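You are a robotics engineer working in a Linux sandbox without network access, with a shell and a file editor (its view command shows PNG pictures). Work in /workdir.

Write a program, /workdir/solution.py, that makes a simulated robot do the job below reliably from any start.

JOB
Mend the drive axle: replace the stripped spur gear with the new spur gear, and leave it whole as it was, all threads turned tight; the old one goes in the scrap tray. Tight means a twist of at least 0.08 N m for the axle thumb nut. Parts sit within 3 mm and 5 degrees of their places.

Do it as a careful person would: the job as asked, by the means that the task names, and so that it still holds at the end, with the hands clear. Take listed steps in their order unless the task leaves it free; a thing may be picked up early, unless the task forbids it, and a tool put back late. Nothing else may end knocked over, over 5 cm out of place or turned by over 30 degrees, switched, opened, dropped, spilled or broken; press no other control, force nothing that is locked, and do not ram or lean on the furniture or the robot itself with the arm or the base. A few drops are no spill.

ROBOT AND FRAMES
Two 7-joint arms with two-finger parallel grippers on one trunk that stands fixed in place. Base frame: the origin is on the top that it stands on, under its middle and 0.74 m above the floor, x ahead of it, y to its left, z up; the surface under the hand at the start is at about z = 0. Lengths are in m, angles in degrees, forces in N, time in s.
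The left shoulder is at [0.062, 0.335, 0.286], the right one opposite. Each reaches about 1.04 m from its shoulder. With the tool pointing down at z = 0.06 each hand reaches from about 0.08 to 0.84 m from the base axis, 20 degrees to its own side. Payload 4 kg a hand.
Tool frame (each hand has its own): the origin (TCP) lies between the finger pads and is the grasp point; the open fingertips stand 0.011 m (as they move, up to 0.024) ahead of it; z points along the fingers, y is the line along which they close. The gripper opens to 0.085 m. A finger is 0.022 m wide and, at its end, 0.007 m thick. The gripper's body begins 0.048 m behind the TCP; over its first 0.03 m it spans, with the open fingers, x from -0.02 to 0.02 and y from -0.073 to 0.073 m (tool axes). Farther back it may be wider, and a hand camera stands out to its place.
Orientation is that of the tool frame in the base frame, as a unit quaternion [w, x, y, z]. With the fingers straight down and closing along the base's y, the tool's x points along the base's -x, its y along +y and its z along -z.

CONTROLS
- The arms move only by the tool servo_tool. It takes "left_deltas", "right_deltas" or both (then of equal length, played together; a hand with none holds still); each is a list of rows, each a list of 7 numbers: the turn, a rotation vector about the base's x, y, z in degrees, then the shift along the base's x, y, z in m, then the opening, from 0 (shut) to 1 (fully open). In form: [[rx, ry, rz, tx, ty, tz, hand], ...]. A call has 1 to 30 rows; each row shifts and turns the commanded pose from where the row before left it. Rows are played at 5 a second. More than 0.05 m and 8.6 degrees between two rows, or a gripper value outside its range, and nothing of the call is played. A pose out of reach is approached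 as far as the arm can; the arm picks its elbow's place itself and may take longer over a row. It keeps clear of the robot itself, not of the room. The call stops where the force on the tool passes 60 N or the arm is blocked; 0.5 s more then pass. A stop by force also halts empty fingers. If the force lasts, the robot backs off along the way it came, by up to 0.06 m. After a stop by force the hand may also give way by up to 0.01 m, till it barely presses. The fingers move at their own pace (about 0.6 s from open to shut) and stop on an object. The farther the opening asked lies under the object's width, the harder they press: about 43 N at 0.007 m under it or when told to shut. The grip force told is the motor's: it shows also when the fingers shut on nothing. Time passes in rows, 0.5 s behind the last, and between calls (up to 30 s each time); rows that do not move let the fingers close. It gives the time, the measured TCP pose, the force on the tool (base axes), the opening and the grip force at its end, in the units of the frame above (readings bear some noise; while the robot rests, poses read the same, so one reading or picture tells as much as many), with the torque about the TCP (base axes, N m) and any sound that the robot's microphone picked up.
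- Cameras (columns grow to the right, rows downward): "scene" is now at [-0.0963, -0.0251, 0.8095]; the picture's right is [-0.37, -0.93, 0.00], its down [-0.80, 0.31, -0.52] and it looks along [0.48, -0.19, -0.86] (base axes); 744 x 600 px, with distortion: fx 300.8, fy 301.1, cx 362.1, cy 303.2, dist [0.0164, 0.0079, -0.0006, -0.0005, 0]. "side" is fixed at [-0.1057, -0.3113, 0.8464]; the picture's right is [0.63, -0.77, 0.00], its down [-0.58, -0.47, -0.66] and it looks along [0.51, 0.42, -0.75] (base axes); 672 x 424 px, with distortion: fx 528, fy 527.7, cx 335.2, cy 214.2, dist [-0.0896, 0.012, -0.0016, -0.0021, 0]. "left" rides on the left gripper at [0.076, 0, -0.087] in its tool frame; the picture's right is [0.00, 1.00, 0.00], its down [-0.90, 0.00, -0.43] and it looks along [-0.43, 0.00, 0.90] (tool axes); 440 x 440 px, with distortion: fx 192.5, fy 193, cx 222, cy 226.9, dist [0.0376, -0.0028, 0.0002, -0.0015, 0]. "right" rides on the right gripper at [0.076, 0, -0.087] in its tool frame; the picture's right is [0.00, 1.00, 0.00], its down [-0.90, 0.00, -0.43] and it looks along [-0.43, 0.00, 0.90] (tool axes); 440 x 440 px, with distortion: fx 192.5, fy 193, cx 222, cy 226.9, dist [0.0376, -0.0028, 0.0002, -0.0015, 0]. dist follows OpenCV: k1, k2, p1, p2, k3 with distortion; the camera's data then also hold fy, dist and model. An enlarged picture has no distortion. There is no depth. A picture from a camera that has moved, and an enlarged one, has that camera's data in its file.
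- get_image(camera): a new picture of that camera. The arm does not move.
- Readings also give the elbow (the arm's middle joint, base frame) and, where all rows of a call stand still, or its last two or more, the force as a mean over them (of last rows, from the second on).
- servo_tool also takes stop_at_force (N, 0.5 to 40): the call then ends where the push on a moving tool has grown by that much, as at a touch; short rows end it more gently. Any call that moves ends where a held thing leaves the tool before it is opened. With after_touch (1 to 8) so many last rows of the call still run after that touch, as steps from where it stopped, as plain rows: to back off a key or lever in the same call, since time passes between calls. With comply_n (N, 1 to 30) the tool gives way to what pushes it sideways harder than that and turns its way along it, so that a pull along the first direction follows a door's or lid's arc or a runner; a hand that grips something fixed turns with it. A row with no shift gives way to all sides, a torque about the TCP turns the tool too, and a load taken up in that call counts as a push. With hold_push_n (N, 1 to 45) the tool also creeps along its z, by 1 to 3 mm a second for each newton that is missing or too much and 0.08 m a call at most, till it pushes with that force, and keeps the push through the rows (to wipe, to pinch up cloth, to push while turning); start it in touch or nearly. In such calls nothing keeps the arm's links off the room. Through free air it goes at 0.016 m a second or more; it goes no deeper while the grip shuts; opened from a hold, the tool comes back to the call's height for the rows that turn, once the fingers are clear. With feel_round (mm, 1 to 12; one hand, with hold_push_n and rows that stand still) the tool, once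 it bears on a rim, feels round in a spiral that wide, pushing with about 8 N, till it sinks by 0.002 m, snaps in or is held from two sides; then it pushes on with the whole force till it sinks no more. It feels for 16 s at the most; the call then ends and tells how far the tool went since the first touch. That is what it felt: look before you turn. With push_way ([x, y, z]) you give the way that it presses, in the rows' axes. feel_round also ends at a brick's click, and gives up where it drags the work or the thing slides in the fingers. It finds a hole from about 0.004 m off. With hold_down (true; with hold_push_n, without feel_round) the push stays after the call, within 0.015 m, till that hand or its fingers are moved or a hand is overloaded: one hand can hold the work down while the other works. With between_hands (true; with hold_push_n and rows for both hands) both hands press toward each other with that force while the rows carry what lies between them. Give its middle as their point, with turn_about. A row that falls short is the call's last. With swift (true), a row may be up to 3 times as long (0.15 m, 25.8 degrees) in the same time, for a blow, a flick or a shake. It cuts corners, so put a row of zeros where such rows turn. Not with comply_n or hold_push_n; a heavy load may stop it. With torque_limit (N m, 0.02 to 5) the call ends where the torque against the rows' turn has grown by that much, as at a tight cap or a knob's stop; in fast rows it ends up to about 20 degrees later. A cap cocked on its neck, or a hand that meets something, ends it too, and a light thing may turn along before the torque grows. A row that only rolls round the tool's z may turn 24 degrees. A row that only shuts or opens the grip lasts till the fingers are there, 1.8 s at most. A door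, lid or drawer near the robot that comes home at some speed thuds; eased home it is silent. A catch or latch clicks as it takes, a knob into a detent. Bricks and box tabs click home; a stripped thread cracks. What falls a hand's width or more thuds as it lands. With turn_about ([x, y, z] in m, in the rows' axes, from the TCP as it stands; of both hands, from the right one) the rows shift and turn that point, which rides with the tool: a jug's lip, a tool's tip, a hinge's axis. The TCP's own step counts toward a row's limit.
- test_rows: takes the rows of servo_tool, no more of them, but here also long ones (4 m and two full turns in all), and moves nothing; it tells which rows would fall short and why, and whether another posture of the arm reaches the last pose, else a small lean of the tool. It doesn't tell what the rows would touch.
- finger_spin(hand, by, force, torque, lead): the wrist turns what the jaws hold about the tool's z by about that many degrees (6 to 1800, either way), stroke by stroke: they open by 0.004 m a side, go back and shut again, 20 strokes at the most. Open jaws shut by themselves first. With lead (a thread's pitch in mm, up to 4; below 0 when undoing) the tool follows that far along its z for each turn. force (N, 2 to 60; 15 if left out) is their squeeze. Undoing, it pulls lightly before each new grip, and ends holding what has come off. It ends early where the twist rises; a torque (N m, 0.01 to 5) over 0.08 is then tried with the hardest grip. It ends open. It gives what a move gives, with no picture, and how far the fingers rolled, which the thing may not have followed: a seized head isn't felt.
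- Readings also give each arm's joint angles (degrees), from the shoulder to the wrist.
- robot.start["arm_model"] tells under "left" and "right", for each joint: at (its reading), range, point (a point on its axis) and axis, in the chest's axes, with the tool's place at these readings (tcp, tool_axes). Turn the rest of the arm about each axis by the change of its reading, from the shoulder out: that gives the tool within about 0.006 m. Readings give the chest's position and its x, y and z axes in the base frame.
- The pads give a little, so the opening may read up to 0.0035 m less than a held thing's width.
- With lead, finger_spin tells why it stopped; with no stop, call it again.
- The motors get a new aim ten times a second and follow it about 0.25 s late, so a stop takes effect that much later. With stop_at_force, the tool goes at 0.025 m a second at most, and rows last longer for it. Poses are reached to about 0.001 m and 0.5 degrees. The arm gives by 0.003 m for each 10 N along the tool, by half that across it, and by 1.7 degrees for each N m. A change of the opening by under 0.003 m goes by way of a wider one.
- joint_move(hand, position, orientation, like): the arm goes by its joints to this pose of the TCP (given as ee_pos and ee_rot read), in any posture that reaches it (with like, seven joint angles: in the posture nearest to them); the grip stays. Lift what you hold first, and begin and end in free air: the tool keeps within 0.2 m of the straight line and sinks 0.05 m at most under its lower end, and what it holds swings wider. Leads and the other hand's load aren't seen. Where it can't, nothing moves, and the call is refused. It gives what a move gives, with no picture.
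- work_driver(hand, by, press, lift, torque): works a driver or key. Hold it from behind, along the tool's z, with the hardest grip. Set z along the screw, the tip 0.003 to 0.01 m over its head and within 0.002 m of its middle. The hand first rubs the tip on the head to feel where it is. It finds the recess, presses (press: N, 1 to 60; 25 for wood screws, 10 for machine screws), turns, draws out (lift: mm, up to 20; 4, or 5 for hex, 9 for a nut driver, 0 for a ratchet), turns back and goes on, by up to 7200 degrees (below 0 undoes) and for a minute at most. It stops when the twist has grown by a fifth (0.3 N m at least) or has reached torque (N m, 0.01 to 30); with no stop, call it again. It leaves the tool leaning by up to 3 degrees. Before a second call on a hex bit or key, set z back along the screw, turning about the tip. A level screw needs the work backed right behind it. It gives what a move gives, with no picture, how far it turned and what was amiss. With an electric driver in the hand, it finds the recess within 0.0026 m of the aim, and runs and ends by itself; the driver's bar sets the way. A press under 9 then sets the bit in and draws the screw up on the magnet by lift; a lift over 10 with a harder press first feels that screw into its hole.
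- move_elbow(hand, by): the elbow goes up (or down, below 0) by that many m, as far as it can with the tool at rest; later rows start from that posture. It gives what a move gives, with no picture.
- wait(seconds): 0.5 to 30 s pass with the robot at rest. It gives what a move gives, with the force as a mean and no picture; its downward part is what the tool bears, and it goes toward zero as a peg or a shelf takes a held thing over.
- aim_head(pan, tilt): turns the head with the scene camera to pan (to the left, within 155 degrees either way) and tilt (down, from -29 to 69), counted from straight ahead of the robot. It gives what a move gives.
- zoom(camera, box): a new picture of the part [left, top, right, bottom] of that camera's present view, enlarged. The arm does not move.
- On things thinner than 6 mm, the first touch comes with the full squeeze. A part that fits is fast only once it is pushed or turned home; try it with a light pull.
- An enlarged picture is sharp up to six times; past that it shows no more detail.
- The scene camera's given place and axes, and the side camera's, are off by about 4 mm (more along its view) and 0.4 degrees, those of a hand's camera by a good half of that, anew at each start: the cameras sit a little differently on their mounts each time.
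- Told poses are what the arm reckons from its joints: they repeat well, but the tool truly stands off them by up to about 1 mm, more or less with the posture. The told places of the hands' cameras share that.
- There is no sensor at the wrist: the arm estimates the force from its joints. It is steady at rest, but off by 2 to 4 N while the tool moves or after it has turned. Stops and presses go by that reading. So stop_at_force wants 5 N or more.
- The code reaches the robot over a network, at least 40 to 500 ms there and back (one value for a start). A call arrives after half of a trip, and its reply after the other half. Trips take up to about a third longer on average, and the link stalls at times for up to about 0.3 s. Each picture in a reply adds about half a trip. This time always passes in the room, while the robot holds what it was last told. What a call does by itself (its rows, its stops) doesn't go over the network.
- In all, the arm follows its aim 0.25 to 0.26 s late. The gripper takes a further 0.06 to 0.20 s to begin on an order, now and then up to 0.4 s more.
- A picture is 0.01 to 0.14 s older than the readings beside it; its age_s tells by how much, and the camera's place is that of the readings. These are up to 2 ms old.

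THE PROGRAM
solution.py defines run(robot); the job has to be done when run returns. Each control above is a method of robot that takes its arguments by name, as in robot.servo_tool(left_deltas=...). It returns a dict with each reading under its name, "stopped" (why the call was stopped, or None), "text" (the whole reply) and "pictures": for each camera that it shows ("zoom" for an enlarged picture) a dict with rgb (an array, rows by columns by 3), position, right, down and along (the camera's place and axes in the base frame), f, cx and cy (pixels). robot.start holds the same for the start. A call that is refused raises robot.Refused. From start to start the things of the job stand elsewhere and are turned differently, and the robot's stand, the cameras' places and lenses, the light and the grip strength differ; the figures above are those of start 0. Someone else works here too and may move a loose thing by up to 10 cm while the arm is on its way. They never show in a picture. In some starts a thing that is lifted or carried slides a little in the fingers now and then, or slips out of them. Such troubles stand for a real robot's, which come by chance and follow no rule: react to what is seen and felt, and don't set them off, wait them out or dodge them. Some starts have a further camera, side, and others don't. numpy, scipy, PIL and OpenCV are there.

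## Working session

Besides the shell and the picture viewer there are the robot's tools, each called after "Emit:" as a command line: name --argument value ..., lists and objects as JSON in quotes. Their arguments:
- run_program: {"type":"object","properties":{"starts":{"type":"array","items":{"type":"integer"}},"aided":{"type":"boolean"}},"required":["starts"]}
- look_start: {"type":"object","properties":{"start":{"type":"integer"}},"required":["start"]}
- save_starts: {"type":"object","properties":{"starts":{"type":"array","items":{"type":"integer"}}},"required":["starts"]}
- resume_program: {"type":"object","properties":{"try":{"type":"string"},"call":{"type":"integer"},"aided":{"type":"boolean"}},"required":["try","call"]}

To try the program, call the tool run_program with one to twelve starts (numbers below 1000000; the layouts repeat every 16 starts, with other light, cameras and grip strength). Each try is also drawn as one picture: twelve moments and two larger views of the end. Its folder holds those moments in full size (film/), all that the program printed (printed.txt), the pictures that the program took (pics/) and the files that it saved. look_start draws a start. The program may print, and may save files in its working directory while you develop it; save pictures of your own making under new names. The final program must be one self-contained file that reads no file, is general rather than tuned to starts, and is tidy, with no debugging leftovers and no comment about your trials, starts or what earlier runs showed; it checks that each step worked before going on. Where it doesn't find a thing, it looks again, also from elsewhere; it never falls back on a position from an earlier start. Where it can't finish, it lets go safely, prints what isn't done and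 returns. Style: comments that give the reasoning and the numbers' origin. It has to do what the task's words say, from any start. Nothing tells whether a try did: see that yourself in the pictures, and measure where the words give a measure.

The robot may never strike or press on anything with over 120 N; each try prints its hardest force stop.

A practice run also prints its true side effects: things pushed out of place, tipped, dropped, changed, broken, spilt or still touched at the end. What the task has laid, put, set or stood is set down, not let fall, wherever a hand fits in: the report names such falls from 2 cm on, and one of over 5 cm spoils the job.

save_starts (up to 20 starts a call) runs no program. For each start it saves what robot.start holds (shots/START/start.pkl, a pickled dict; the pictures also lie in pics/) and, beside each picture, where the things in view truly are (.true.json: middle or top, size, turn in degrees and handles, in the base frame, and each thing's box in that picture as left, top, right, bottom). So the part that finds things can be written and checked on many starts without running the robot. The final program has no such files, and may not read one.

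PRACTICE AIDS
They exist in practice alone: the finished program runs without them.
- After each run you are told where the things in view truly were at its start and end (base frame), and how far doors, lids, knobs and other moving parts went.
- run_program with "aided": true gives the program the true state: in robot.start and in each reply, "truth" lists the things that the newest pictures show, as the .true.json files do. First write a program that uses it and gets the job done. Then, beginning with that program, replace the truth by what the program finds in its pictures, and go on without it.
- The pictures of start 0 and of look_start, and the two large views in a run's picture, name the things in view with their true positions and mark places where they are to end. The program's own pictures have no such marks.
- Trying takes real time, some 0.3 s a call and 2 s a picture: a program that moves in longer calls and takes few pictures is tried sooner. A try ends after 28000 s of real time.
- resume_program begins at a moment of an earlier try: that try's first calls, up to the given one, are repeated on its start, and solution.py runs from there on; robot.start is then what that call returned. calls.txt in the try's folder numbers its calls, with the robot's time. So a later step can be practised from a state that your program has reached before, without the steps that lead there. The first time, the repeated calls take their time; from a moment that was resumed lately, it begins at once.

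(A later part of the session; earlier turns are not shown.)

```bash
cd /workdir && cat src/00_head.py src/10_shapes.py src/20_view.py
```

```text
"""Mend the drive axle: swap the stripped spur gear for the new one.

The axle stands upright in a clamp.  Its leaflet gives the order from below: spur gear,
drive hub, foam wheel, thrust cone, thumb nut.  One arm takes the parts off, stands them
on free bench, lays the old gear in the scrap tray and builds the axle up again.

All parts are bodies of revolution, so one tool finds them everywhere: the edges that a
part would show in some pose are matched with the edges in enlarged pictures.  Only the
sizes of things are known beforehand; where they stand comes from the pictures.

Each step ends with a check, by sight or by touch, and can be begun again from whatever
state a mishap has left: a part that slipped out or was moved is looked for and fetched,
by the other arm if it has rolled out of the working one's reach.

Lengths are in metres and angles in degrees, but the parts' drawings are in millimetres.
"""
import math
from collections import namedtuple
from contextlib import suppress
from functools import cache

import cv2
import numpy as np
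from scipy import ndimage
from scipy.optimize import least_squares
from scipy.spatial.transform import Rotation

MM = 0.001
X, Y, Z = np.eye(3)
ZERO = np.zeros(3)
UPRIGHT = np.eye(3)


class Trouble(Exception):
    """A step did not work; the state of the job must be looked at anew."""


class OutOfReach(Trouble):
    """No way of holding the hand gets it there."""


class Pose(namedtuple("Pose", "axes origin")):
    """A frame: its axes, as the columns of a matrix, and its origin."""

    def place(self, points):
        return points @ self.axes.T + self.origin

    def then(self, other):
        return Pose(self.axes @ other.axes, self.place(other.origin))

    def inverse(self):
        return Pose(self.axes.T, -self.origin @ self.axes)

    def shifted(self, by):
        return Pose(self.axes, self.origin + by)

    def at_height(self, z):
        return Pose(self.axes, at(self.origin, z))


def turn(axis, degrees=1.0):
    """The matrix of a turn about a unit axis, or of a rotation vector given alone."""
    return Rotation.from_rotvec(np.asarray(axis, float) * degrees, degrees=True).as_matrix()


def rotvec(matrix):
    return Rotation.from_matrix(matrix).as_rotvec(degrees=True)


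def heading(vector):
    return math.degrees(math.atan2(vector[1], vector[0]))


def wrap(angle, period=360.0):
    return (angle + period / 2) % period - period / 2


def at(point, z):
    return np.array([point[0], point[1], z], float)


def apart(a, b):
    """Distance as seen from above."""
    return math.hypot(a[0] - b[0], a[1] - b[1])


def swing(a, b):
    """The angle between two poses."""
    return np.linalg.norm(rotvec(a.axes @ b.axes.T))


def tilt_of(axes):
    """The angle of a frame's z from straight up."""
    return math.degrees(math.acos(np.clip(axes[2, 2], -1, 1)))


def fingertip(opening):
    """How far the fingertips stand ahead of the TCP (gauged against the bench top)."""
    return float(np.interp(opening, [0.017, 0.027, 0.048, 0.060, 0.085],
                           [0.0244, 0.0241, 0.0220, 0.0194, 0.0113]))


# ---------------------------------------------------------------- the parts' shapes

class Shape:
    """A body of revolution about z, with its foot at z = 0.

    outlines: closed (radius, height) polygons of its cross-section;
    rings: (radius, height, weight) of the circles that show as edges;
    spots: (count, pitch radius, radius, height) of a circle of holes or dots.
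    """
    CELL = 0.1 * MM

    def __init__(self, outlines, rings, spots=()):
        self.outlines, self.rings, self.spots = outlines, list(rings), list(spots)
        corners = np.concatenate(outlines) * MM
        self.radius, self.height = corners.max(axis=0)
        self.hull = np.array([r * turn(Z, angle)[0] + z * Z for r, z in corners for angle in range(0, 360, 15)])
        self.period = 360.0 / spots[0][0] if spots else None
        self.solid, self.circles = self.cross_section(), self.circle_points()
        # Outlines run up their outer side, so the rising stretches are the outer walls.
        self.walls = [np.array([*a, *b]) * MM for outline in outlines
                      for a, b in zip(outline, outline[1:]) if b[1] - a[1] > 3]

    def cross_section(self):
        """The material on a grid of height by radius, pared by 0.2 mm so that no edge hides itself."""
        solid = np.zeros((int(self.height / self.CELL) + 3, int(self.radius / self.CELL) + 3), np.uint8)
        for outline in self.outlines:
            cv2.fillPoly(solid, [np.round(np.array(outline) * MM / self.CELL).astype(np.int32)], 1)
        solid[0] = 0
        return cv2.erode(solid, np.ones((5, 5), np.uint8))

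    def circle_points(self):
        """Points along the rings and spots, 1 to 2 mm apart, with their tangents and weights."""
        circles = [(0.0, 0.0, r, z, weight, int(16 + 2.5 * r)) for r, z, weight in self.rings]
        for count, pitch, r, z in self.spots:
            circles += [(pitch * math.cos(a), pitch * math.sin(a), r, z, 1.0, 14)
                        for a in np.arange(count) * 2 * math.pi / count]
        points, tangents, weights = [], [], []
        for x, y, r, z, weight, count in circles:
            a = np.arange(count) * 2 * math.pi / count
            points.append(np.stack([x + r * np.cos(a), y + r * np.sin(a), z + 0 * a], 1) * MM)
            tangents.append(np.stack([-np.sin(a), np.cos(a), 0 * a], 1))
            weights.append(np.full(count, weight))
        return [np.concatenate(v) for v in (points, tangents, weights)]

    def edges(self, eye):
        """Points, tangents and weights of the edges that an eye at this place sees."""
        points, tangents, weights = ([v] for v in self.circles)
        # Seen from the side, the rings fall onto a few lines, which must not count many times over.
        above = abs(eye[2] - self.height / 2) / np.linalg.norm(eye)
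        weights[0] = weights[0] * np.clip(2 * above, 0.25, 1)
        # Each wall adds the two lines along which the sight grazes it.
        for r0, z0, r1, z1 in self.walls:
            slope = (r1 - r0) / (z1 - z0)
            grazing = (r0 + slope * (eye[2] - z0)) / max(math.hypot(eye[0], eye[1]), 1e-6)
            if abs(grazing) >= 1:
                continue
            z = np.linspace(z0, z1, int(5 + (z1 - z0) / (2 * MM)))[1:-1]
            r = r0 + slope * (z - z0)
            for side in (-1, 1):
                a = math.atan2(eye[1], eye[0]) + side * math.acos(grazing)
                points.append(np.stack([r * math.cos(a), r * math.sin(a), z], 1))
                tangents.append(np.tile([slope * math.cos(a), slope * math.sin(a), 1.0], (len(z), 1)))
                weights.append(np.ones(len(z)))
        points, tangents, weights = (np.concatenate(v) for v in (points, tangents, weights))
        # A point is hidden if its ray to the eye passes through material.
        rays = eye - points
        rays /= np.linalg.norm(rays, axis=1, keepdims=True)
        steps = np.geomspace(0.5 * MM, self.height + 2 * self.radius, 50)
        probes = points[:, None] + rays[:, None] * steps[:, None]
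        rows = np.clip(probes[..., 2] / self.CELL, 0, len(self.solid) - 1).astype(int)
        columns = np.minimum(np.hypot(probes[..., 0], probes[..., 1]) / self.CELL, self.solid.shape[1] - 1)
        seen = ~self.solid[rows, columns.astype(int)].any(axis=1)
        return points[seen], tangents[seen], weights[seen]


def stacked(shown, hiding=()):
    """One shape from (shape, height) pairs on one axis; those hiding show no rings."""
    outlines = [[(r, z + lift / MM) for r, z in outline]
                for shape, lift in [*shown, *hiding] for outline in shape.outlines]
    rings = [(r, z + lift / MM, weight) for shape, lift in shown for r, z, weight in shape.rings]
    spots = [(*spot[:3], spot[3] + lift / MM) for shape, lift in shown for spot in shape.spots]
    whole = Shape(outlines, rings, spots)
    whole.walls = [wall + [0, lift, 0, lift] for shape, lift in shown for wall in shape.walls]
    return whole


# The drawings are measured from rectified close-ups; sharp edges weigh more than rounded ones.
NUT_SHAPE = Shape([[(6.9, 0), (6.9, 2.5), (8.8, 2.5), (8.8, 11), (2.95, 11), (2.95, 0)]],
                  [(8.8, 11, 1), (2.9, 11, 2), (8.8, 2.5, 1), (6.8, 0.1, 1.5), (2.95, 0, 1.5)])
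CONE_SHAPE = Shape([[(8, 0), (8, 8.8), (5.55, 13.8), (3.5, 13.8), (3.5, 0)]],
                   [(5.53, 13.8, 1.5), (3.52, 13.4, 1.5), (8.03, 0.1, 1), (3.5, 0, 1.5)])
WHEEL_SHAPE = Shape([[(25.9, 0), (25.9, 33.9), (16.5, 33.9), (16.5, 29.9), (5.9, 29.9), (5.9, 0)]],
                    [(18.05, 33.9, 1.5), (16.5, 33.9, 0.7), (5.9, 29.8, 1.5), (25.5, 33.1, 0.3),
                     (25.95, 1.6, 0.5), (18.05, 0, 1.5), (5.9, 0, 1.5)], [(6, 12.8, 2.3, 29.9)])
HUB_SHAPE = Shape([[(14, 0), (14, 2.4), (13.5, 3), (9, 3), (9, 11.4), (8.5, 12), (5.5, 12), (5.5, 18.3),
                    (5, 19), (4, 19), (3.5, 18.5), (3.5, 0)]],
                  [(13.9, 0.1, 1), (14, 2.4, 1), (13.5, 3.1, 0.4), (9, 3.1, 0.4), (9, 11.4, 0.8), (8.5, 11.9, 0.4),
                   (5.5, 12.3, 0.4), (5.5, 18.3, 1), (5, 19, 0.5), (3.5, 18.5, 2), (3.5, 0, 1.5)])
GEAR_SHAPE = Shape([[(10.6, 0), (10.6, 3.5), (23.5, 3.5), (23.5, 9.6), (3.6, 9.6), (3.6, 0)]],
                   [(3.6, 9.6, 1.5), (3.6, 0, 1.5), (10.6, 0, 1)], [(8, 18, 2.1, 9.6), (8, 18, 2.1, 3.5)])
# From afar the teeth blur into a plain rim.
FAR_GEAR_SHAPE = Shape(GEAR_SHAPE.outlines, GEAR_SHAPE.rings + [(23.5, 10, 1), (23.5, 3.5, 1)], GEAR_SHAPE.spots)
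SHAFT_SHAPE = Shape([[(3.17, 50), (3.17, 111), (2.4, 112), (2.4, 124.5), (1.7, 126), (0, 126), (0, 50)]],
                    [(1.7, 126, 1), (2.4, 112, 1)])
# What shows of the whole axle from above, with the parts at their heights over the bench.
AXLE_SHAPE = stacked([(WHEEL_SHAPE, 0.072), (NUT_SHAPE, 0.1162)], [(CONE_SHAPE, 0.102)])


# ---------------------------------------------------------------- pictures and edge fits

# match: the share of the expected edges that are there.  It is 0.7 to 0.9 for a part in plain
# view and 0.2 to 0.4 for chance edges; the wider the search, the better chance can do.
Fit = namedtuple("Fit", "pose match")
MATCH_ANYWHERE = 0.7
MATCH_NEARBY = 0.48
MATCH_IN_HAND = 0.35  # the fingers shade it, and the grip already tells that it is there
FAINTEST_EDGE = 0.02  # a change of brightness by 2 % a pixel; shadows' borders are softer


class View:
    """An enlarged picture (these have no distortion) with its camera's pose."""

    def __init__(self, picture, tool=None, opening=0.0):
        self.rgb = picture["rgb"]
        self.size = np.array(self.rgb.shape[1::-1])
        self.f, self.centre = picture["f"], np.array([picture["cx"], picture["cy"]])
        self.told = camera_pose(picture)
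        self.axes, self.eye = self.told
        self.tool, self.opening = tool, opening
        # In logarithms an edge is as strong in the hand's shadow as in full light.
        self.shades = cv2.GaussianBlur(np.log(self.rgb.astype(np.float32) + 25), (0, 0), 1.0)
        self.gx, self.gy = (cv2.Sobel(self.shades, cv2.CV_32F, *way, scale=0.125) for way in ((1, 0), (0, 1)))
        xx, yy, xy = (self.gx ** 2).sum(2), (self.gy ** 2).sum(2), (self.gx * self.gy).sum(2)
        self.strength = np.sqrt(xx + yy)
        self.grain = max(3.0 * float(np.median(self.strength)), 0.008)  # most pixels show only noise
        # The edges' doubled angle ignores which side is the brighter; clutter sums to nothing.
        self.field = np.dstack([xx - yy, 2 * xy]) / (xx + yy + self.grain ** 2)[..., None]

    def correct(self, mount):
        """Apply the mount's error: a shift in mm and a turn in degrees, in the camera's axes."""
        self.eye = self.told.origin + self.told.axes @ mount[:3] * MM
        self.axes = self.told.axes @ turn(mount[3:])
        return self

    def marks(self, before=None):
        """The pixels with an edge; given the same view from earlier on, those with something new."""
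        faintest = max(self.grain, FAINTEST_EDGE)
        if before is None:
            return self.strength > faintest
        recoloured = np.abs(self.shades - before.shades).max(axis=2) > 0.6  # more than an arm's shadow does
        return recoloured | (self.strength > faintest + 1.5 * cv2.dilate(before.strength, np.ones((3, 3), np.uint8)))

    def pixels(self, points):
        local = (points - self.eye) @ self.axes
        return self.f * local[..., :2] / np.maximum(local[..., 2:], 1e-3) + self.centre

    def on_level(self, pixels, z):
        """Where the rays of these pixels meet the level z."""
        flat = (np.asarray(pixels, float) - self.centre) / self.f
        rays = np.concatenate([flat, np.ones_like(flat[..., :1])], -1) @ self.axes.T
        return self.eye + rays * (z - self.eye[2]) / np.minimum(rays[..., 2:], -1e-3)

    def shows(self, points):
        """Which points lie in the picture and are not behind this camera's own fingers."""
        pixels = self.pixels(points)
        shown = ((pixels > 3) & (pixels < self.size - 4)).all(axis=-1)
        if self.tool is not None:
            eye = (self.eye - self.tool.origin) @ self.tool.axes
            rays = (points - self.eye) @ self.tool.axes + 1e-9
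            pad, tip = self.opening / 2 - 0.4 * MM, fingertip(self.opening)
            # The gripper's body, then each pad and its linkage, all a little oversize.
            boxes = [[(-0.022, -0.075, -0.08), (0.022, 0.075, -0.046)]]
            for side in (-1, 1):
                boxes.append([(-0.012, side * pad, -0.05), (0.012, side * (pad + 0.009), tip + MM)])
                boxes.append([(-0.015, side * (pad + 0.006), -0.05), (0.015, side * (pad + 0.03), tip - 0.017)])
            for box in np.array(boxes):
                cuts = np.array([(corner - eye) / rays for corner in box])
                enters, leaves = cuts.min(axis=0).max(axis=-1), cuts.max(axis=0).min(axis=-1)
                shown &= (enters > leaves) | (enters > 1)
        return shown

    def expected(self, shape, pose):
        """The shape's edges in this picture: its own points, pixels, normals and weights."""
        own, tangents, weights = shape.edges((self.eye - pose.origin) @ pose.axes)
        points = pose.place(own)
        pixels = self.pixels(points)
        along = self.pixels(points + 1e-4 * tangents @ pose.axes.T) - pixels
        normals = along[:, ::-1] * [1, -1] / (np.linalg.norm(along, axis=1, keepdims=True) + 1e-12)
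        shown = self.shows(points)
        shown &= shown.mean() > 0.5  # a scrap of a shape would match almost anywhere
        return own[shown], pixels[shown], normals[shown], weights[shown]

    def nearest_edges(self, pixels, normals, reach):
        """Along each normal: how far off the likeliest edge lies, and how clear it is (0 to 1)."""
        offsets = np.arange(-reach - 1, reach + 1.1, 0.5)
        probes = (pixels[:, None] + normals[:, None] * offsets[:, None]).astype(np.float32)
        gx, gy = (cv2.remap(g, probes, None, cv2.INTER_LINEAR) for g in (self.gx, self.gy))
        across = ((gx * normals[:, :1, None] + gy * normals[:, 1:, None]) ** 2).sum(2)
        total = (gx ** 2 + gy ** 2).sum(2)
        clear = (across / (total + self.grain ** 2) * across / (total + 1e-12))[:, 1:-1]
        before, here, after = across[:, :-2], across[:, 1:-1], across[:, 2:]
        clear = clear * ((here >= before) & (here > after))
        # Of several edges a nearer one is preferred, and a stronger one only slightly.
        best = np.argmax(clear * here ** 0.15 * np.exp(-0.7 * (offsets[1:-1] / reach) ** 2), axis=1)
        before, here, after, clear = (v[np.arange(len(best)), best] for v in (before, here, after, clear))
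        vertex = np.clip(0.5 * (after - before) / (2 * here - before - after + 1e-12), -1, 1)
        return offsets[1:-1][best] + 0.5 * vertex, clear

    def match(self, shape, pose):
        """The share of the shape's edges that the picture shows within a pixel."""
        _, pixels, normals, weights = self.expected(shape, pose)
        if len(pixels) < 20:
            return 0.0
        return float(np.average(self.nearest_edges(pixels, normals, 1.0)[1], weights=weights))

    def sweep(self, shape, pose, reach, blur=1.5):
        """Slide the shape's edges over the picture by up to reach pixels: best score and shift."""
        _, pixels, normals, weights = self.expected(shape, pose)
        if len(pixels) < 20:
            return -1.0, np.zeros(2)
        cells = np.round(pixels).astype(int)
        low, high = cells.min(axis=0) - 5, cells.max(axis=0) + 6
        doubled = np.stack([normals[:, 0] ** 2 - normals[:, 1] ** 2, 2 * normals.prod(axis=1)], 1)
        template = np.zeros((*(high - low)[::-1], 2), np.float32)
        np.add.at(template, tuple((cells - low).T[::-1]), doubled * (weights / weights.sum())[:, None])
        reach = int(reach)
        cut = np.float32([[1, 0, reach - low[0]], [0, 1, reach - low[1]]])
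        window = cv2.warpAffine(self.field, cut, tuple(int(n) for n in high - low + 2 * reach))
        scores = cv2.matchTemplate(window, cv2.GaussianBlur(template, (0, 0), blur), cv2.TM_CCORR)
        _, score, _, where = cv2.minMaxLoc(scores)
        return score, np.array(where, float) - reach


def refine(shape, views, place, spread, reaches=(6, 4, 2.5, 2)):
    """Fit the numbers x, from zero on, so that the shape at place(x) meets the pictures' edges.

    spread says how large each number may be expected to be; it holds those that the
    pictures leave open.  The edges are sought anew within each of the narrowing reaches
    (pixels).  Returns the fit and x.
    """
    spread = np.array(spread, float)
    x = np.zeros(len(spread))
    for reach in reaches:
        pose, found = place(x), []
        for view in views:
            own, pixels, normals, weights = view.expected(shape, pose)
            if len(own) >= 20:
                offsets, clear = view.nearest_edges(pixels, normals, reach)
                found.append((view, own, pixels + normals * offsets[:, None], normals, weights * clear))

        def misses(x):
            pose, rows = place(x), [x / spread]
            for view, own, edge, normals, weights in found:
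                miss = ((view.pixels(pose.place(own)) - edge) * normals).sum(axis=1)
                # Cauchy's loss: an edge that belongs to something else pulls little.
                rows.append(np.sign(miss) * np.sqrt(2 * weights * np.log1p((3 * miss / reach) ** 2)))
            return np.concatenate(rows)

        x = least_squares(misses, x, max_nfev=8).x
    pose = place(x)
    return Fit(pose, float(np.mean([view.match(shape, pose) for view in views]))), x


def best_of(fits):
    return max(fits, key=lambda fit: fit.match, default=Fit(None, 0.0))


def spins(shape, pose, step):
    """The pose turned about its own axis through all that looks different."""
    angles = np.arange(0, shape.period, step) if shape.period else [0.0]
    return [Pose(pose.axes @ turn(Z, angle), pose.origin) for angle in angles]


def middle_of(shape, pose):
    return pose.origin + pose.axes[:, 2] * shape.height / 2


def resting(shape, axes, point):
    """The shape with these axes, lying on the level of a point and with its middle over it."""
    middle = axes[:, 2] * shape.height / 2
    return Pose(axes, point - at(middle, (shape.hull @ axes[2]).min()))


def grounded(shape, view, pose, level):
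    """The pose moved along the line of sight till it rests on a level, which is surer than a fitted depth."""
    height = middle_of(shape, resting(shape, pose.axes, level * Z))[2]
    return resting(shape, pose.axes, at(view.on_level(view.pixels(middle_of(shape, pose)), height), level))


def slide_to_match(shape, view, poses, reach, level=True):
    """For each pose its best place within reach, on its level or else at its depth; the best first."""
    ranked = []
    for pose in poses:
        mark = pose.origin + pose.axes @ shape.edges((view.eye - pose.origin) @ pose.axes)[0].mean(axis=0)
        score, shift = view.sweep(shape, pose, reach * view.f / np.linalg.norm(mark - view.eye))
        if level:
            moved = view.on_level(view.pixels(mark) + shift, mark[2]) - mark
        else:
            moved = view.axes[:, :2] @ shift * ((mark - view.eye) @ view.axes[:, 2]) / view.f
        ranked.append(Fit(pose.shifted(moved), score))
    return sorted(ranked, key=lambda fit: -fit.match)


def locate(shape, view, pose, reach, level=True, lean=0.01):
    """Find a shape near a pose, resting on that level or else free; it may lean by some degrees."""
    poses = [spun.shifted(depth * MM * view.axes[:, 2])
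             for depth in ([0] if level else range(-6, 7, 3)) for spun in spins(shape, pose, 4.0)]
    pose = slide_to_match(shape, view, poses, reach, level)[0].pose
    # Perspective changes with the place, so a second, short sweep follows.
    pose = slide_to_match(shape, view, spins(shape, pose, 3.0), min(reach, 3 * MM), level)[0].pose
    frame = UPRIGHT if level else pose.axes
    return refine(shape, [view], lambda x: Pose(turn(frame @ x[3:]) @ pose.axes, pose.origin + x[:3] * MM),
                  [3, 3, 0.01 if level else 3, lean, lean, 5])[0]


def scan(shape, view, likely=lambda pose: True):
    """Search a whole picture for a shape that stands on the bench where likely(pose) holds.

    Within a tile of 110 pixels the perspective hardly changes, so one sweep serves each.
    """
    hits = []
    for column in range(60, view.size[0], 110):
        for row in range(60, view.size[1], 110):
            seed = at(view.on_level([column, row], shape.height), 0)
            if apart(seed, view.eye) < 0.9:
                reach = 70 * np.linalg.norm(seed - view.eye) / view.f
                hits += slide_to_match(shape, view, spins(shape, Pose(UPRIGHT, seed), 10), reach)[:3]
    poses = []
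    for pose, _ in sorted(hits, key=lambda fit: -fit.match):
        if len(poses) < 8 and likely(pose) and all(apart(pose.origin, other.origin) > 0.015 for other in poses):
            poses.append(pose)
    return sorted((locate(shape, view, pose, 4 * MM) for pose in poses), key=lambda fit: -fit.match)


def patches(shape, view, mask):
    """Rough poses for a shape, however it lies, at the patches of a mask that are about its size."""
    mask = cv2.morphologyEx(mask.astype(np.uint8), cv2.MORPH_CLOSE, np.ones((5, 5), np.uint8))
    for box in cv2.connectedComponentsWithStats(mask)[2][1:]:
        point = view.on_level(box[:2] + box[2:4] / 2, shape.height / 2)
        narrow, wide = np.sort(box[2:4]) * np.linalg.norm(point - view.eye) / view.f / shape.radius
        if narrow > 0.8 and 1.4 < wide < 5:  # in radii; its shadow may add to the patch
            yield Pose(UPRIGHT, at(point, 0))


def camera_pose(picture):
    axes = np.array([picture["right"], picture["down"], picture["along"]]).T
    return Pose(Rotation.from_matrix(axes).as_matrix(), np.array(picture["position"], float))


def enlarge(robot, camera, lens, point, radius):
    """An enlarged picture of what lies within radius of a point given in the camera's axes."""
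    depth = max(point[2], 0.02)
    flat = point[:2] / depth
    square = min(flat @ flat, 3.0)
    k1, k2 = lens.get("dist", (0, 0))[:2]
    size = np.array(lens["rgb"].shape[1::-1])
    # The box is given in the distorted view; more than six times enlarged, it gains nothing.
    half = size * np.clip(lens["f"] * radius * math.sqrt(1 + square) / depth / size.min(), 1 / 12, 1 / 2)
    centre = lens["f"] * flat * (1 + k1 * square + k2 * square ** 2) + [lens["cx"], lens["cy"]]
    centre = np.clip(centre, half, size - half)
    box = [int(edge) for edge in (*(centre - half), *(centre + half))]
    return robot.zoom(camera=camera, box=box)["pictures"]["zoom"]
```

```bash
cd /workdir && cat src/30_arm.py dev/vt.py dev/build.py dev/shim.py; ls dev
```

```text
# ---------------------------------------------------------------- the arm

WIDEST = 0.085
TRAVEL = 0.178  # a part hangs about 0.03 m under the TCP, and so clears the axle's tip by 0.02 m
SAG = 0.05  # a move by the joints may sink that far under its lower end
TOUCH = 7  # N; the force is misread by up to 4 N while the tool moves


def attitude(yaw, lean=0.0):
    """Tool axes: fingers down and the camera's side facing yaw; a lean raises that side."""
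    return turn(Z, yaw) @ np.diag([1.0, -1.0, -1.0]) @ turn(Y, lean)


class Arm:
    """One arm: its readings, the pose it was told to take, its moves and its camera."""

    def __init__(self, robot, side):
        self.robot, self.side, self.reply = robot, side, robot.start
        self.model = {key: np.array(value, float) for key, value in robot.start["arm_model"][side].items()}
        self.chest = Pose(np.array(robot.start["chest axes"]).T, np.array(robot.start["chest position"]))
        self.shoulder = self.chest.place(self.model["point"][0])
        self.sense = self.model["axis"][0, 2]  # the two arms count their joints in opposite senses
        self.lens = robot.start["pictures"][side]
        self.camera = self.tool.inverse().then(camera_pose(self.lens))
        self.mount = np.zeros(6)
        self.aim, self.grip = self.tool, WIDEST
        self.chosen, self.shunned = None, []  # the latest planned pose of the tool, and those that failed
        self.home = self.sense * self.outward(self.aim.origin)  # parked this way, it stays on its own side

    def reading(self, name):
        return np.array(self.reply[f"{self.side}_{name}"], float)

    @property
    def tool(self):
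        return Pose(Rotation.from_quat(np.roll(self.reading("ee_rot"), -1)).as_matrix(), self.reading("ee_pos"))

    @property
    def opening(self):
        return float(self.reading("opening"))

    @property
    def gripping(self):
        """The fingers are never told to shut fully, so they press only with something between them."""
        return self.reading("grasp_force") > 8 and self.opening > 4 * MM

    def look(self, point, radius):
        local = self.tool.then(self.camera).inverse().place(point)
        picture = enlarge(self.robot, self.side, self.lens, local, radius)
        tool = camera_pose(picture).then(self.camera.inverse())
        return View(picture, tool, self.opening).correct(self.mount)

    # Postures

    def links(self, joints):
        """The joints' points and axes, and the tool's pose, at these joint angles."""
        frame, points, axes = self.chest, [], []
        for axis, point, angle in zip(self.model["axis"], self.model["point"], joints - self.model["at"]):
            points.append(frame.place(point))
            axes.append(frame.axes @ axis)
            rotation = turn(axis, angle)
            frame = frame.then(Pose(rotation, point - rotation @ point))
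        return np.array(points), np.array(axes), frame.then(Pose(self.model["tool_axes"].T, self.model["tcp"]))

    def strain(self, points):
        """With the fingers down, the arm works well 0.32 to 0.62 m off its shoulder: how far outside of that?"""
        return np.maximum(np.abs(np.linalg.norm((points - self.shoulder)[..., :2], axis=-1) - 0.47) - 0.15, 0)

    def failures(self, point):
        return [pose for pose in self.shunned if apart(pose.origin, point) < 0.025]

    def outward(self, point):
        """The yaw at which the last joint stands in the middle of its range."""
        return heading(point - self.shoulder)

    def twist(self, pose):
        """How far a pose has the last joint turned from that middle."""
        return wrap(heading(pose.axes[:, 1]) + 90 - self.outward(pose.origin))

    def posture(self, pose):
        """Joint angles for a pose with the elbow straight up, or None if it is out of reach so."""
        joints = np.array([self.sense * self.outward(pose.origin), 30, 0, 100, 0, 50, self.sense * self.twist(pose)])
        free = [0, 1, 3, 4, 5, 6]  # the third joint would swing the elbow sideways
        for _ in range(25):  # Newton's method, from a half-bent arm on
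            points, axes, tool = self.links(joints)
            error = np.r_[pose.origin - tool.origin, np.radians(rotvec(pose.axes @ tool.axes.T))]
            if np.abs(error).max() < MM:
                low, high = self.model["range"].T
                within = (joints > low + 5).all() and (joints < high - 5).all()
                # A straight elbow or wrist would be singular.
                return joints if within and joints[3] > 25 and joints[5] > 15 else None
            jacobian = np.hstack([np.cross(axes, tool.origin - points), axes])[free].T
            step = np.degrees(np.linalg.solve(jacobian.T @ jacobian + 1e-4 * np.eye(6), jacobian.T @ error))
            joints[free] += step * min(1.0, 20 / np.abs(step).max())
        return None

    def take_posture(self, joints, pose=None):
        """Go by the joints, and tell whether the robot found a way; if not, the arm stays as it is."""
        pose = pose or self.links(np.array(joints, float))[2]
        try:
            self.reply = self.robot.joint_move(
                hand=self.side, position=pose.origin.tolist(), like=[float(angle) for angle in joints],
                orientation=np.roll(Rotation.from_matrix(pose.axes).as_quat(), 1).tolist())
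        except self.robot.Refused:
            return False
        self.aim = self.tool
        return True

    def arc(self, joints, pose=None):
        """The way to or from the parking place is so curved that at times it must be gone in halves."""
        if not self.take_posture(joints, pose):
            self.take_posture((self.reading("joint angles") + joints) / 2)
            self.take_posture(joints, pose)

    @property
    def parked(self):
        return self.aim.origin[2] > 0.6  # parked, the TCP is at about 0.85 m; at work, under 0.3 m

    def park(self):
        """Raise the hand above the head: out of its view and of the other arm's way."""
        self.rise(TRAVEL + SAG)
        self.arc([self.home, 0, 0, 15, 0, 105, self.reading("joint angles")[6]])

    # Moves

    def deltas(self, rows):
        return {f"{self.side}_deltas": [[*map(float, row), self.grip / WIDEST] for row in rows]}

    def play(self, rows, **options):
        self.reply = self.robot.servo_tool(**self.deltas(rows), **options)

    def give_up(self, why):
        """After a stop the robot goes on from where the tool is, so the aim must do the same."""
        self.aim = self.tool
        raise Trouble(f"the arm did not get there ({why})")

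    def rows(self, pose, step, degrees=8):
        """Equal rows, of at most this step and turn (8.6 is allowed), that lead straight to a pose."""
        start = self.aim
        # The yaw is interpolated by itself, so that the wrist never turns through its stop.
        wound = self.sense * self.reading("joint angles")[6]
        yaws = [self.outward(start.origin) + wound + wrap(self.twist(start) - wound),
                self.outward(pose.origin) + self.twist(pose)]
        leans = [rotvec(attitude(yaw).T @ end.axes) for yaw, end in zip(yaws, (start, pose))]
        way = pose.origin - start.origin
        angle = abs(yaws[1] - yaws[0]) + np.linalg.norm(leans[1] - leans[0])
        count = max(1, math.ceil(np.linalg.norm(way) / step), math.ceil(angle / degrees))
        axes = [attitude(yaw) @ turn(lean)
                for yaw, lean in zip(np.linspace(*yaws, count + 1), np.linspace(*leans, count + 1))]
        return [[*rotvec(after @ before.T), *way / count] for before, after in zip(axes, axes[1:])]

    def can_play(self, rows):
        return "fall short" not in self.robot.test_rows(**self.deltas(rows))["text"]

    def reaches(self, pose):
        """Whether the arm can go up, across and down to a pose without meeting itself or a stop."""
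        above = pose.at_height(TRAVEL)
        # The last joint turns by 175 degrees either way; 45 are kept for the elbow's drift.
        if abs(self.twist(pose)) > 130 or any(self.posture(end) is None for end in (pose, above)):
            return False
        up = max(TRAVEL - self.aim.origin[2], 0) * Z
        across = self.rows(above.shifted(-up), 0.1, 20)
        return self.can_play([[*ZERO, *up], *across, [*ZERO, *pose.origin - above.origin]])

    def move(self, pose, step=0.03, force=None):
        """Go straight to a pose.  With a force, stop at a touch and tell whether there was one."""
        rows, start, way = self.rows(pose, step), self.aim.origin, pose.origin - self.aim.origin
        for first in range(0, len(rows), 30):
            self.play(rows[first:first + 30], **({"stop_at_force": force} if force else {}))
            stopped = self.reply["stopped"] or ("out of reach" if "out of reach" in self.reply["text"] else None)
            if stopped and force and "force" in stopped:
                self.aim = Pose(pose.axes, start + way * (way @ (self.tool.origin - start)) / (way @ way + 1e-12))
                return True
            if stopped:
                self.give_up(stopped)
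        self.aim = pose
        return False

    def rest(self):
        """The arm creeps for a moment after a move, and a picture is older than its readings."""
        self.play([np.zeros(6)] * 2)

    def settle(self):
        """A pose is reached to 1 mm, but a bore clears the shaft by 0.35 mm: take out the rest."""
        for _ in range(3):
            miss, skew = self.aim.origin - self.tool.origin, rotvec(self.aim.axes @ self.tool.axes.T)
            if np.abs(miss).max() < 0.35 * MM and np.abs(skew).max() < 0.5:
                return
            if np.linalg.norm(miss) > 0.02 or np.linalg.norm(skew) > 8:
                self.give_up("it stands far off its aim")
            self.play([0.8 * np.r_[skew, miss]] + [np.zeros(6)] * 2)

    def lower(self, z):
        """Sink to a height, and tell whether a touch came first.  At 0.01 m/s a stop is 2.5 mm late."""
        if self.move(self.aim.at_height(z), 2 * MM, TOUCH):
            return True
        held_back = self.tool.origin[2] > z + 2 * MM  # a touch in the last rows has not built up the force
        if held_back:
            self.move(self.aim.at_height(self.tool.origin[2]))
        return held_back

    def rise(self, z=TRAVEL):
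        if self.aim.origin[2] < z - MM:
            self.move(self.aim.at_height(z), 0.025)

    def travel(self, pose):
        """Go up and across to above a pose."""
        above = pose.at_height(max(pose.origin[2], TRAVEL))
        high = above.shifted(SAG * Z)
        joints = self.posture(high)
        self.rise()
        if joints is not None and self.parked:
            self.arc(joints, high)
        elif joints is not None and not self.can_play(self.rows(above, 0.1, 20)):
            self.rise(TRAVEL + SAG)
            self.take_posture(joints, high)  # that leads round the robot's own body
        self.move(above)
        # The elbow drifts sideways as the hand turns; it is put back up when it has gone far.
        if joints is not None and np.abs(joints - self.reading("joint angles"))[:3].max() > 45:
            self.move(high)
            self.take_posture(joints, high)
            self.move(above)

    def fingers(self, opening):
        self.grip = float(np.clip(opening, 0, WIDEST))
        self.rest()

    def stir(self):
        """Circle about the aim by 1.5 and then by 2.5 mm; the joints' friction swallows 0.5 mm of that."""
        circles = [radius * MM * turn(Z, angle) @ X for radius in (1.5, 2.5) for angle in range(0, 361, 30)]
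        self.play([[*ZERO, *step] for step in np.diff([ZERO, *circles, ZERO], axis=0)])
        if self.reply["stopped"]:
            self.give_up(self.reply["stopped"])

    def feel(self):
        """Let a held part that bears on a rim feel its way down; a hole is found from 4 mm off."""
        self.play([np.zeros(6)] * 2, hold_push_n=12, feel_round=4, push_way=[0, 0, -1])
        self.aim = Pose(self.aim.axes, self.tool.origin)

    def spin(self, degrees, **options):
        """Turn the nut between the fingers; tells why the turning stopped, if it did."""
        self.reply = self.robot.finger_spin(hand=self.side, by=degrees, **options)
        self.aim = Pose(attitude(heading(self.tool.axes[:, 0])), at(self.aim.origin, self.tool.origin[2]))
        self.grip = 0.0 if self.gripping else self.opening
        return self.reply["stopped"] or ""
import pickle,glob,sys,time
for f in sorted(glob.glob('/workdir/src/*.py')): exec(compile(open(f).read(),f,'exec'))
def q2R(q): return Rotation.from_quat([q[1],q[2],q[3],q[0]]).as_matrix()
def load(f,h='right'):
    p=pickle.load(open(f,'rb'));s=p.get('state')
    v=View(p,Pose(q2R(s[h+'_ee_rot']),np.array(s[h+'_ee_pos'])),s[h+'_opening']) if s else View(p)
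    v.truth={o['name']:o for o in p.get('truth') or []};return v
def draw(v,shape=None,pose=None,txt='',size=440,crop=None):
    im=(255*(v.rgb[:,:,::-1]/255.)**0.7).astype('uint8');o=np.zeros(2)
    if crop:
        c=np.clip(v.pixels(middle_of(shape,pose)),crop,v.size-crop).astype(int);o=c-crop;im=im[o[1]:o[1]+2*crop,o[0]:o[0]+2*crop]
    k=size/im.shape[1];im=cv2.resize(im,None,fx=k,fy=k,interpolation=cv2.INTER_CUBIC if k>1 else cv2.INTER_AREA)
    if shape is not None:
        _,px,n,w=v.expected(shape,pose)
        if len(px):
            c=v.nearest_edges(px,n,1.0)[1]
            for p,ci in zip(px,c): cv2.circle(im,tuple(np.round(((p-o+.5)*k-.5)*16).astype(int).tolist()),16,(0,255,0) if ci>.4 else (255,0,0),-1,cv2.LINE_AA,4)
    cv2.putText(im,txt,(3,14),0,0.45,(0,0,0),3);cv2.putText(im,txt,(3,14),0,0.45,(0,255,255),1);return im
def mont(ims,cols,f='/workdir/pics/a.png'):
    h=max(i.shape[0] for i in ims);w=max(i.shape[1] for i in ims)
    ims=[cv2.copyMakeBorder(i,0,h-i.shape[0],0,w-i.shape[1],0) for i in ims]
    while len(ims)%cols: ims.append(ims[0]*0)
    cv2.imwrite(f,np.vstack([np.hstack(ims[i:i+cols]) for i in range(0,len(ims),cols)]))
np.set_printoptions(precision=2,suppress=True,linewidth=180)
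LOG=print
def loadv(f):
    f=glob.glob(f+'*.pkl')[0] if not f.endswith('.pkl') else f
    p=pickle.load(open(f,'rb'));p['rgb']=cv2.imread(f[:-3]+'png')[:,:,::-1].copy();s=p['state'];h=p['camera']
    if h in('left','right'): v=View(p,Pose(q2R(s[h+'_ee_rot']),np.array(s[h+'_ee_pos'])),s[h+'_opening']).correct(p['mount'])
    else: v=View(p);v.eye=v.eye+p.get('head_error',0)
    v.truth={o['name']:o for o in p.get('truth') or []};v.p=p;v.axle=Pose(*p['axle']) if 'axle' in p else None;return v
def views_for(run,tag):
    out=[];last=None
    for l in open(f'runs/{run}/log.txt'):
        if ' zoom ' in l: last=int(l.split()[0][1:])
        elif l.startswith(tag): out.append(f'runs/{run}/v{last:03d}_')
    return out
import glob,sys,re
s=''.join(open(f).read() for f in sorted(glob.glob('/workdir/src/*.py')))
if 'final' in sys.argv: s=re.sub(r'(?m)^\s*LOG\(.*\n','',s) if 0 else ''.join(l for l in s.splitlines(True) if not l.lstrip().startswith('LOG('))
else:
    s+=open('/workdir/dev/shim.py').read()
    for f in sys.argv[1:]: s+='\n'+open(f).read()
open('/workdir/solution.py','w').write(s);compile(s,'solution.py','exec');print(s.count('\n'),'lines')

# ---- dev shim
import base64,sys,pickle,traceback,time
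np.set_printoptions(precision=2,suppress=True,linewidth=220)
_log=None
def LOG(*a):
    print(*a,file=_log or sys.stdout)
class Proxy:
    def __init__(s,r): s._r=r;s.start=r.start;s.Refused=r.Refused;s.last=r.start;s.n=0;s.truth={};s.job=None
    def __getattr__(s,name):
        def call(**kw):
            s.n+=1
            try: r=getattr(s._r,name)(**kw)
            except s.Refused as e: LOG('  !REFUSED',name,e);s.n-=1;raise
            h=s.job.arm.side if s.job and s.job.arm else 'left'
            if name=='zoom':
                z=dict(r['pictures']['zoom']);z['camera']=kw['camera'];z['truth']=r.get('truth')
                z['state']={k:v for k,v in s.last.items() if k not in('pictures','arm_model')}
                j=s.job
                if j and j.arm: z['mount']=j.arm.mount;z['axle']=tuple(j.axle);z['head_error']=j.head_error
                who=sys._getframe(3).f_code.co_name
                z['rgb']=None;pickle.dump(z,open(f'v{s.n:03d}_{who}.pkl','wb'));cv2.imwrite(f'v{s.n:03d}_{who}.png',r['pictures']['zoom']['rgb'][:,:,::-1])
                LOG(f'  #{s.n} zoom',kw['camera'],who)
                for o in r.get('truth') or []:
                    if 'centre' in o:
                        t=(o['centre'],o.get('yaw'),o.get('tilt'))
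                        if s.truth.get(o['name'])!=t and any(k in o['name'] for k in('gear','hub','wheel','cone','axle','tray')): LOG('      TRUE',o['name'],*t)
                        s.truth[o['name']]=t
            elif name=='test_rows':
                s.n-=0
                if 'short' in r['text']: LOG(f'  #{s.n} test',r['text'][:150])
            elif 'clock' in r:
                s.last=r;h=kw.get('hand',h)
                extra=[l for l in r['text'].split('\n') if not l.startswith(('clock','left_','right_','chest','head','stopped')) and 'joints allow' not in l]
                fr=sys._getframe(1);who=fr.f_code.co_name if fr.f_code.co_name!='play' else fr.f_back.f_code.co_name
                LOG(f'  #{s.n} {who} t',r['clock'],np.array(r[h+'_ee_pos'])*1000,'F',r[h+'_contact_force'],'o',r[h+'_opening'],'g',r[h+'_grasp_force'],'j',np.round(r[h+'_joint angles']).astype(int),'|',(r['stopped'] or '')[:150],[e[:200] for e in extra] or '')
            return r
        return call
_run=run;_init=Job.__init__
def _init2(self,robot): _init(self,robot);robot.job=self
Job.__init__=_init2
_print=print
def print(*a,**k):
    _print(*a,**k)
    if 'file' not in k and _log: _print('PRINT',*a,file=_log)
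def run(robot):
    global _log
    _log=open('log.txt','w',buffering=1)
    try: _run(Proxy(robot))
    except Exception: print(traceback.format_exc()[-900:])
_persist=Job.persist;_steps=Job.steps;RESUME=None
_P=[NUT,CONE,WHEEL,HUB,OLD_GEAR,NEW_GEAR]
def _t(p): return None if p is None else (p.axes.tolist(),p.origin.tolist())
def _u(p): return None if p is None else Pose(np.array(p[0]),np.array(p[1]))
def _persist2(j,step,*parts):
    j.k=getattr(j,'k',-1)+1
    if j.arm:
        st=dict(k=j.k,centre=j.centre.tolist(),first=base64.b64encode(cv2.imencode('.jpg',j.first_view.rgb,[1,95])[1]).decode(),side=j.worker.side,mount=j.worker.mount.tolist(),he=j.head_error.tolist(),axle=_t(j.axle),tray=_t(j.tray),
            loose={p.name:_t(v) for p,v in j.loose.items()},spins={p.name:j.spins[p.shape] for p in _P if p.shape in j.spins})
        open(f'state{j.k:02d}_call{j.robot.n}.py','w').write(f'RESUME={st!r}\nRESUME["n"]={j.robot.n}\n')
    return _persist(j,step,*parts)
def _steps2(j):
    s=_steps(j);r=RESUME
    if not r: return s
    j.k=r['k']-1;j.worker=j.arm=[a for a in j.arms if a.side==r['side']][0];j.arm.mount=np.array(r['mount']);j.head_error=np.array(r['he']);j.axle=_u(r['axle']);j.tray=_u(r['tray'])
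    j.arm.grip=min(j.arm.opening,WIDEST);j.robot.n=r['n']+4
    for p in _P:
        if p.name in r['loose']: j.loose[p]=_u(r['loose'][p.name])
        if p.name in r['spins']: j.spins[p.shape]=r['spins'][p.name]
    j.centre=np.array(r['centre']);v=j.survey();j.first_view=View(dict(rgb=cv2.imdecode(np.frombuffer(base64.b64decode(r['first']),'uint8'),1),f=v.f,cx=v.centre[0],cy=v.centre[1],position=v.eye,right=v.axes[:,0],down=v.axes[:,1],along=v.axes[:,2]))
    return s[r['k']:]
Job.persist=_persist2;Job.steps=_steps2;_run2=run
def run(robot):
    if RESUME:
        r=robot.wait(seconds=0.5);r['pictures']={c:robot.get_image(camera=c)['pictures'][c] for c in('left','right','scene')}
        r['arm_model']=robot.start.get('arm_model') or ARM_MODEL;robot.start=r
    _run2(robot)
ARM_MODEL={'left': {'at': [17.08, 8.26, -21.79, 82.94, 2.95, 89.14, 140.94], 'range': [[-175.0, 175.0], [-126.0, 126.0], [-175.0, 175.0], [2.0, 145.0], [-175.0, 175.0], [-117.0, 117.0], [-175.0, 175.0]], 'point': [[0.06, 0.33, -0.1283], [0.0616, 0.3351, 0.0], [0.0923, 0.3324, 0.2082], [0.1172, 0.3185, 0.4168], [0.2759, 0.1833, 0.4149], [0.3585, 0.1169, 0.4137], [0.3588, 0.1161, 0.2463]], 'axis': [[0.0, 0.0, -1.0], [0.2937, 0.9559, 0.0], [0.1373, -0.0422, 0.9896], [0.6238, 0.7798, -0.0533], [0.7805, -0.6251, -0.0107], [0.6251, 0.7805, -0.0018], [0.0022, -0.0041, -1.0]], 'slides': [False, False, False, False, False, False, False], 'tcp': [0.3591, 0.1155, 0.1042], 'tool_axes': [[-1.0, -0.0064, -0.0022], [-0.0064, 1.0, -0.0041], [0.0022, -0.0041, -1.0]]}, 'right': {'at': [-11.24, 16.89, -46.0, 85.71, 12.12, 82.5, 144.77], 'range': [[-175.0, 175.0], [-126.0, 126.0], [-175.0, 175.0], [2.0, 145.0], [-175.0, 175.0], [-117.0, 117.0], [-175.0, 175.0]], 'point': [[0.06, -0.33, -0.1283], [0.059, -0.3353, 0.0],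 [0.1177, -0.3534, 0.2013], [0.1742, -0.3602, 0.404], [0.3398, -0.2361, 0.3783], [0.4256, -0.1756, 0.3645], [0.4256, -0.1753, 0.1971]], 'axis': [[0.0, 0.0, 1.0], [0.195, 0.9808, 0.0], [-0.2849, 0.0566, -0.9569], [-0.5397, 0.8155, 0.209], [-0.8112, -0.5701, 0.1297], [-0.5749, 0.8182, 0.0008], [-0.0002, -0.0011, 1.0]], 'slides': [False, False, False, False, False, False, False], 'tcp': [0.4256, -0.1751, 0.055], 'tool_axes': [[-1.0, 0.0023, -0.0002], [0.0023, 1.0, 0.0011], [0.0002, 0.0011, -1.0]]}}
base0.py
build.py
cal1.pkl
cal14.pkl
cal2.pkl
cal4.pkl
cal6.pkl
drops.py
ed.py
final_a.py
final_b.py
lg.sh
mont.py
ortho.py
p.py
probe_drop.py
probe_mc.py
probe_move.py
probe_stage.py
probe_stuck.py
probe_tumble.py
reg.py
regn.py
shim.py
src_018
src_027
src_039
sumy.py
t1.py
t10.py
t11.py
t12.py
t13.py
t14.py
t15.py
t2.py
t3.py
t4.py
t5.py
t6.py
t7.py
t8.py
t9.py
vt.py
```

```bash
cd /workdir && grep -n "on_axle\|PRINT\|TRUE foam\|PROBE\|=====" runs/040_start26/log.txt | tail -40 | cut -c1-200; cat dev/probe_mc.py
```

```text
33:===== find the new gear and the scrap tray
36:===== take off the thumb nut
41:  #30 zoom left on_axle
42:on_axle thumb nut 0.77 [ 0.1  -0.22  0.52] 0.1
57:  #46 zoom left on_axle
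59:on_axle thumb nut 0.7 [ 0.22 -0.29  2.7 ] 2.04
74:  #62 zoom left on_axle
76:on_axle thumb nut 0.72 [ 0.1  -0.21  4.32] 3.93
98:PRINT Trying again: the arm did not get there (probe thumb nut).
104:  #87 zoom left on_axle
106:on_axle thumb nut 0.18 [0.05 0.22 0.84] 1.09
153:===== take off the thrust cone
157:  #131 zoom left on_axle
159:on_axle thrust cone 0.87 [0.06 0.06 0.21] 0.22
186:===== take off the foam wheel
190:  #160 zoom left on_axle
192:on_axle foam wheel 0.97 [-0.39 -0.44  0.03] -0.15
208:PRINT Trying again: the arm did not get there (probe foam wheel).
215:  #183 zoom left on_axle
216:      TRUE foam wheel [0.378, -0.069, 0.09] -90.0 4
217:on_axle foam wheel 0.37 [0.8  0.46 0.41] 0.08
248:PRINT Trying again: the foam wheel is not to be found within reach.
254:  #226 zoom left on_axle
255:on_axle foam wheel 0.38 [1.06 0.12 0.89] -0.3
285:PRINT Trying again: the foam wheel is not to be found within reach.
291:  #269 zoom left on_axle
292:on_axle foam wheel 0.38 [1.08 0.3  2.16] 1.22
327:PRINT Trying again: the foam wheel is not to be found within reach.
333:  #318 zoom left on_axle
334:on_axle foam wheel 0.38 [0.75 0.61 0.22] 0.23
369:PRINT Trying again: the foam wheel is not to be found within reach.
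375:  #367 zoom left on_axle
376:on_axle foam wheel 0.38 [ 0.68  0.81 -0.44] -0.02
413:PRINT Trying again: the foam wheel is not to be found within reach.
419:  #417 zoom left on_axle
420:on_axle foam wheel 0.38 [ 0.76  0.73 -0.42] -0.26
455:PRINT Trying again: the foam wheel is not to be found within reach.
461:  #466 zoom left on_axle
462:on_axle foam wheel 0.38 [ 0.95  0.68 -0.13] -0.24
497:PRINT Stopped: the foam wheel is not to be found within reach. Not done: take off the foam wheel; take off the drive hub; lay the stripped gear in the scrap tray; put on the new gear; put on the d
import random
_move=Arm.move;_count={}
def _move2(a,pose,step=0.03,force=None):
    j=a.robot.job
    if j.held and a.gripping and sum(_count.values())<4 and not _count.get((j.held,j.k)) and j.k<12:
        rows=a.rows(pose,step);way=np.linalg.norm(pose.origin-a.aim.origin)
        if random.random()<(0.13 if apart(pose.origin,a.aim.origin)>0.03 else 0.04 if way>0.03 else 0.02)*(2.5 if j.held is OLD_GEAR else 1.5 if j.held is NEW_GEAR else 1):
            k=random.randrange(min(len(rows),26));_count[(j.held,j.k)]=1
            d=a.deltas(rows[:k+3]+[np.zeros(6)]*2);key=list(d)[0];d[key]=d[key][:30]
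            for r in d[key][k:]: r[6]=(a.opening+0.006)/WIDEST
            a.reply=a.robot.servo_tool(**d,**({'stop_at_force':force} if force else {}))
            LOG('DROPPED',j.held.name,((a.tool.origin-j.axle.origin)/MM).round());a.rest()
            a.give_up('probe '+j.held.name)
    return _move(a,pose,step,force)
Arm.move=_move2
```

```bash
cd /workdir && grep -n "on_axle\|PRINT\|TRUE strip\|PROBE\|=====" runs/040_start17/log.txt | tail -30 | cut -c1-200
```

```text
216:  #182 zoom left on_axle
218:on_axle drive hub 0.74 [ 0.08 -0.   -0.41] -0.5
239:===== lay the stripped gear in the scrap tray
243:  #206 zoom left on_axle
245:on_axle stripped gear 0.87 [-0.31 -0.11  0.73] 0.86
261:      TRUE stripped spur gear [0.277, -0.07, 0.139] -90.0 1
264:      TRUE stripped spur gear [0.277, -0.069, 0.139] -90.0 1
271:PRINT Trying again: the arm did not get there (probe stripped gear).
277:  #239 zoom left on_axle
278:      TRUE stripped spur gear [0.276, -0.068, 0.125] -94.0 39
279:on_axle stripped gear 0.19 [-0.36 -0.42 14.97] 14.45
309:PRINT Trying again: the stripped gear is not to be found within reach.
315:  #282 zoom left on_axle
316:on_axle stripped gear 0.21 [ 0.06 -0.39 15.77] 14.84
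346:PRINT Trying again: the stripped gear is not to be found within reach.
352:  #325 zoom left on_axle
353:on_axle stripped gear 0.2 [-0.37 -0.37 14.57] 14.16
388:PRINT Trying again: the stripped gear is not to be found within reach.
394:  #374 zoom left on_axle
395:on_axle stripped gear 0.2 [-0.1  -0.33 14.47] 13.85
468:PRINT Trying again: the stripped gear is not to be found within reach.
474:  #460 zoom left on_axle
475:on_axle stripped gear 0.19 [-0.19 -0.13 14.43] 14.36
571:PRINT Trying again: the stripped gear is not to be found within reach.
578:  #563 zoom left on_axle
579:on_axle stripped gear 0.21 [-0.55 -0.35 14.52] 14.36
677:PRINT Trying again: the stripped gear is not to be found within reach.
683:  #667 zoom left on_axle
684:on_axle stripped gear 0.23 [-0.11 -0.45 15.09] 14.23
770:PRINT Stopped: the stripped gear is not to be found within reach. Not done: lay the stripped gear in the scrap tray; put on the new gear; put on the drive hub; put on the foam wheel; put on the th
```

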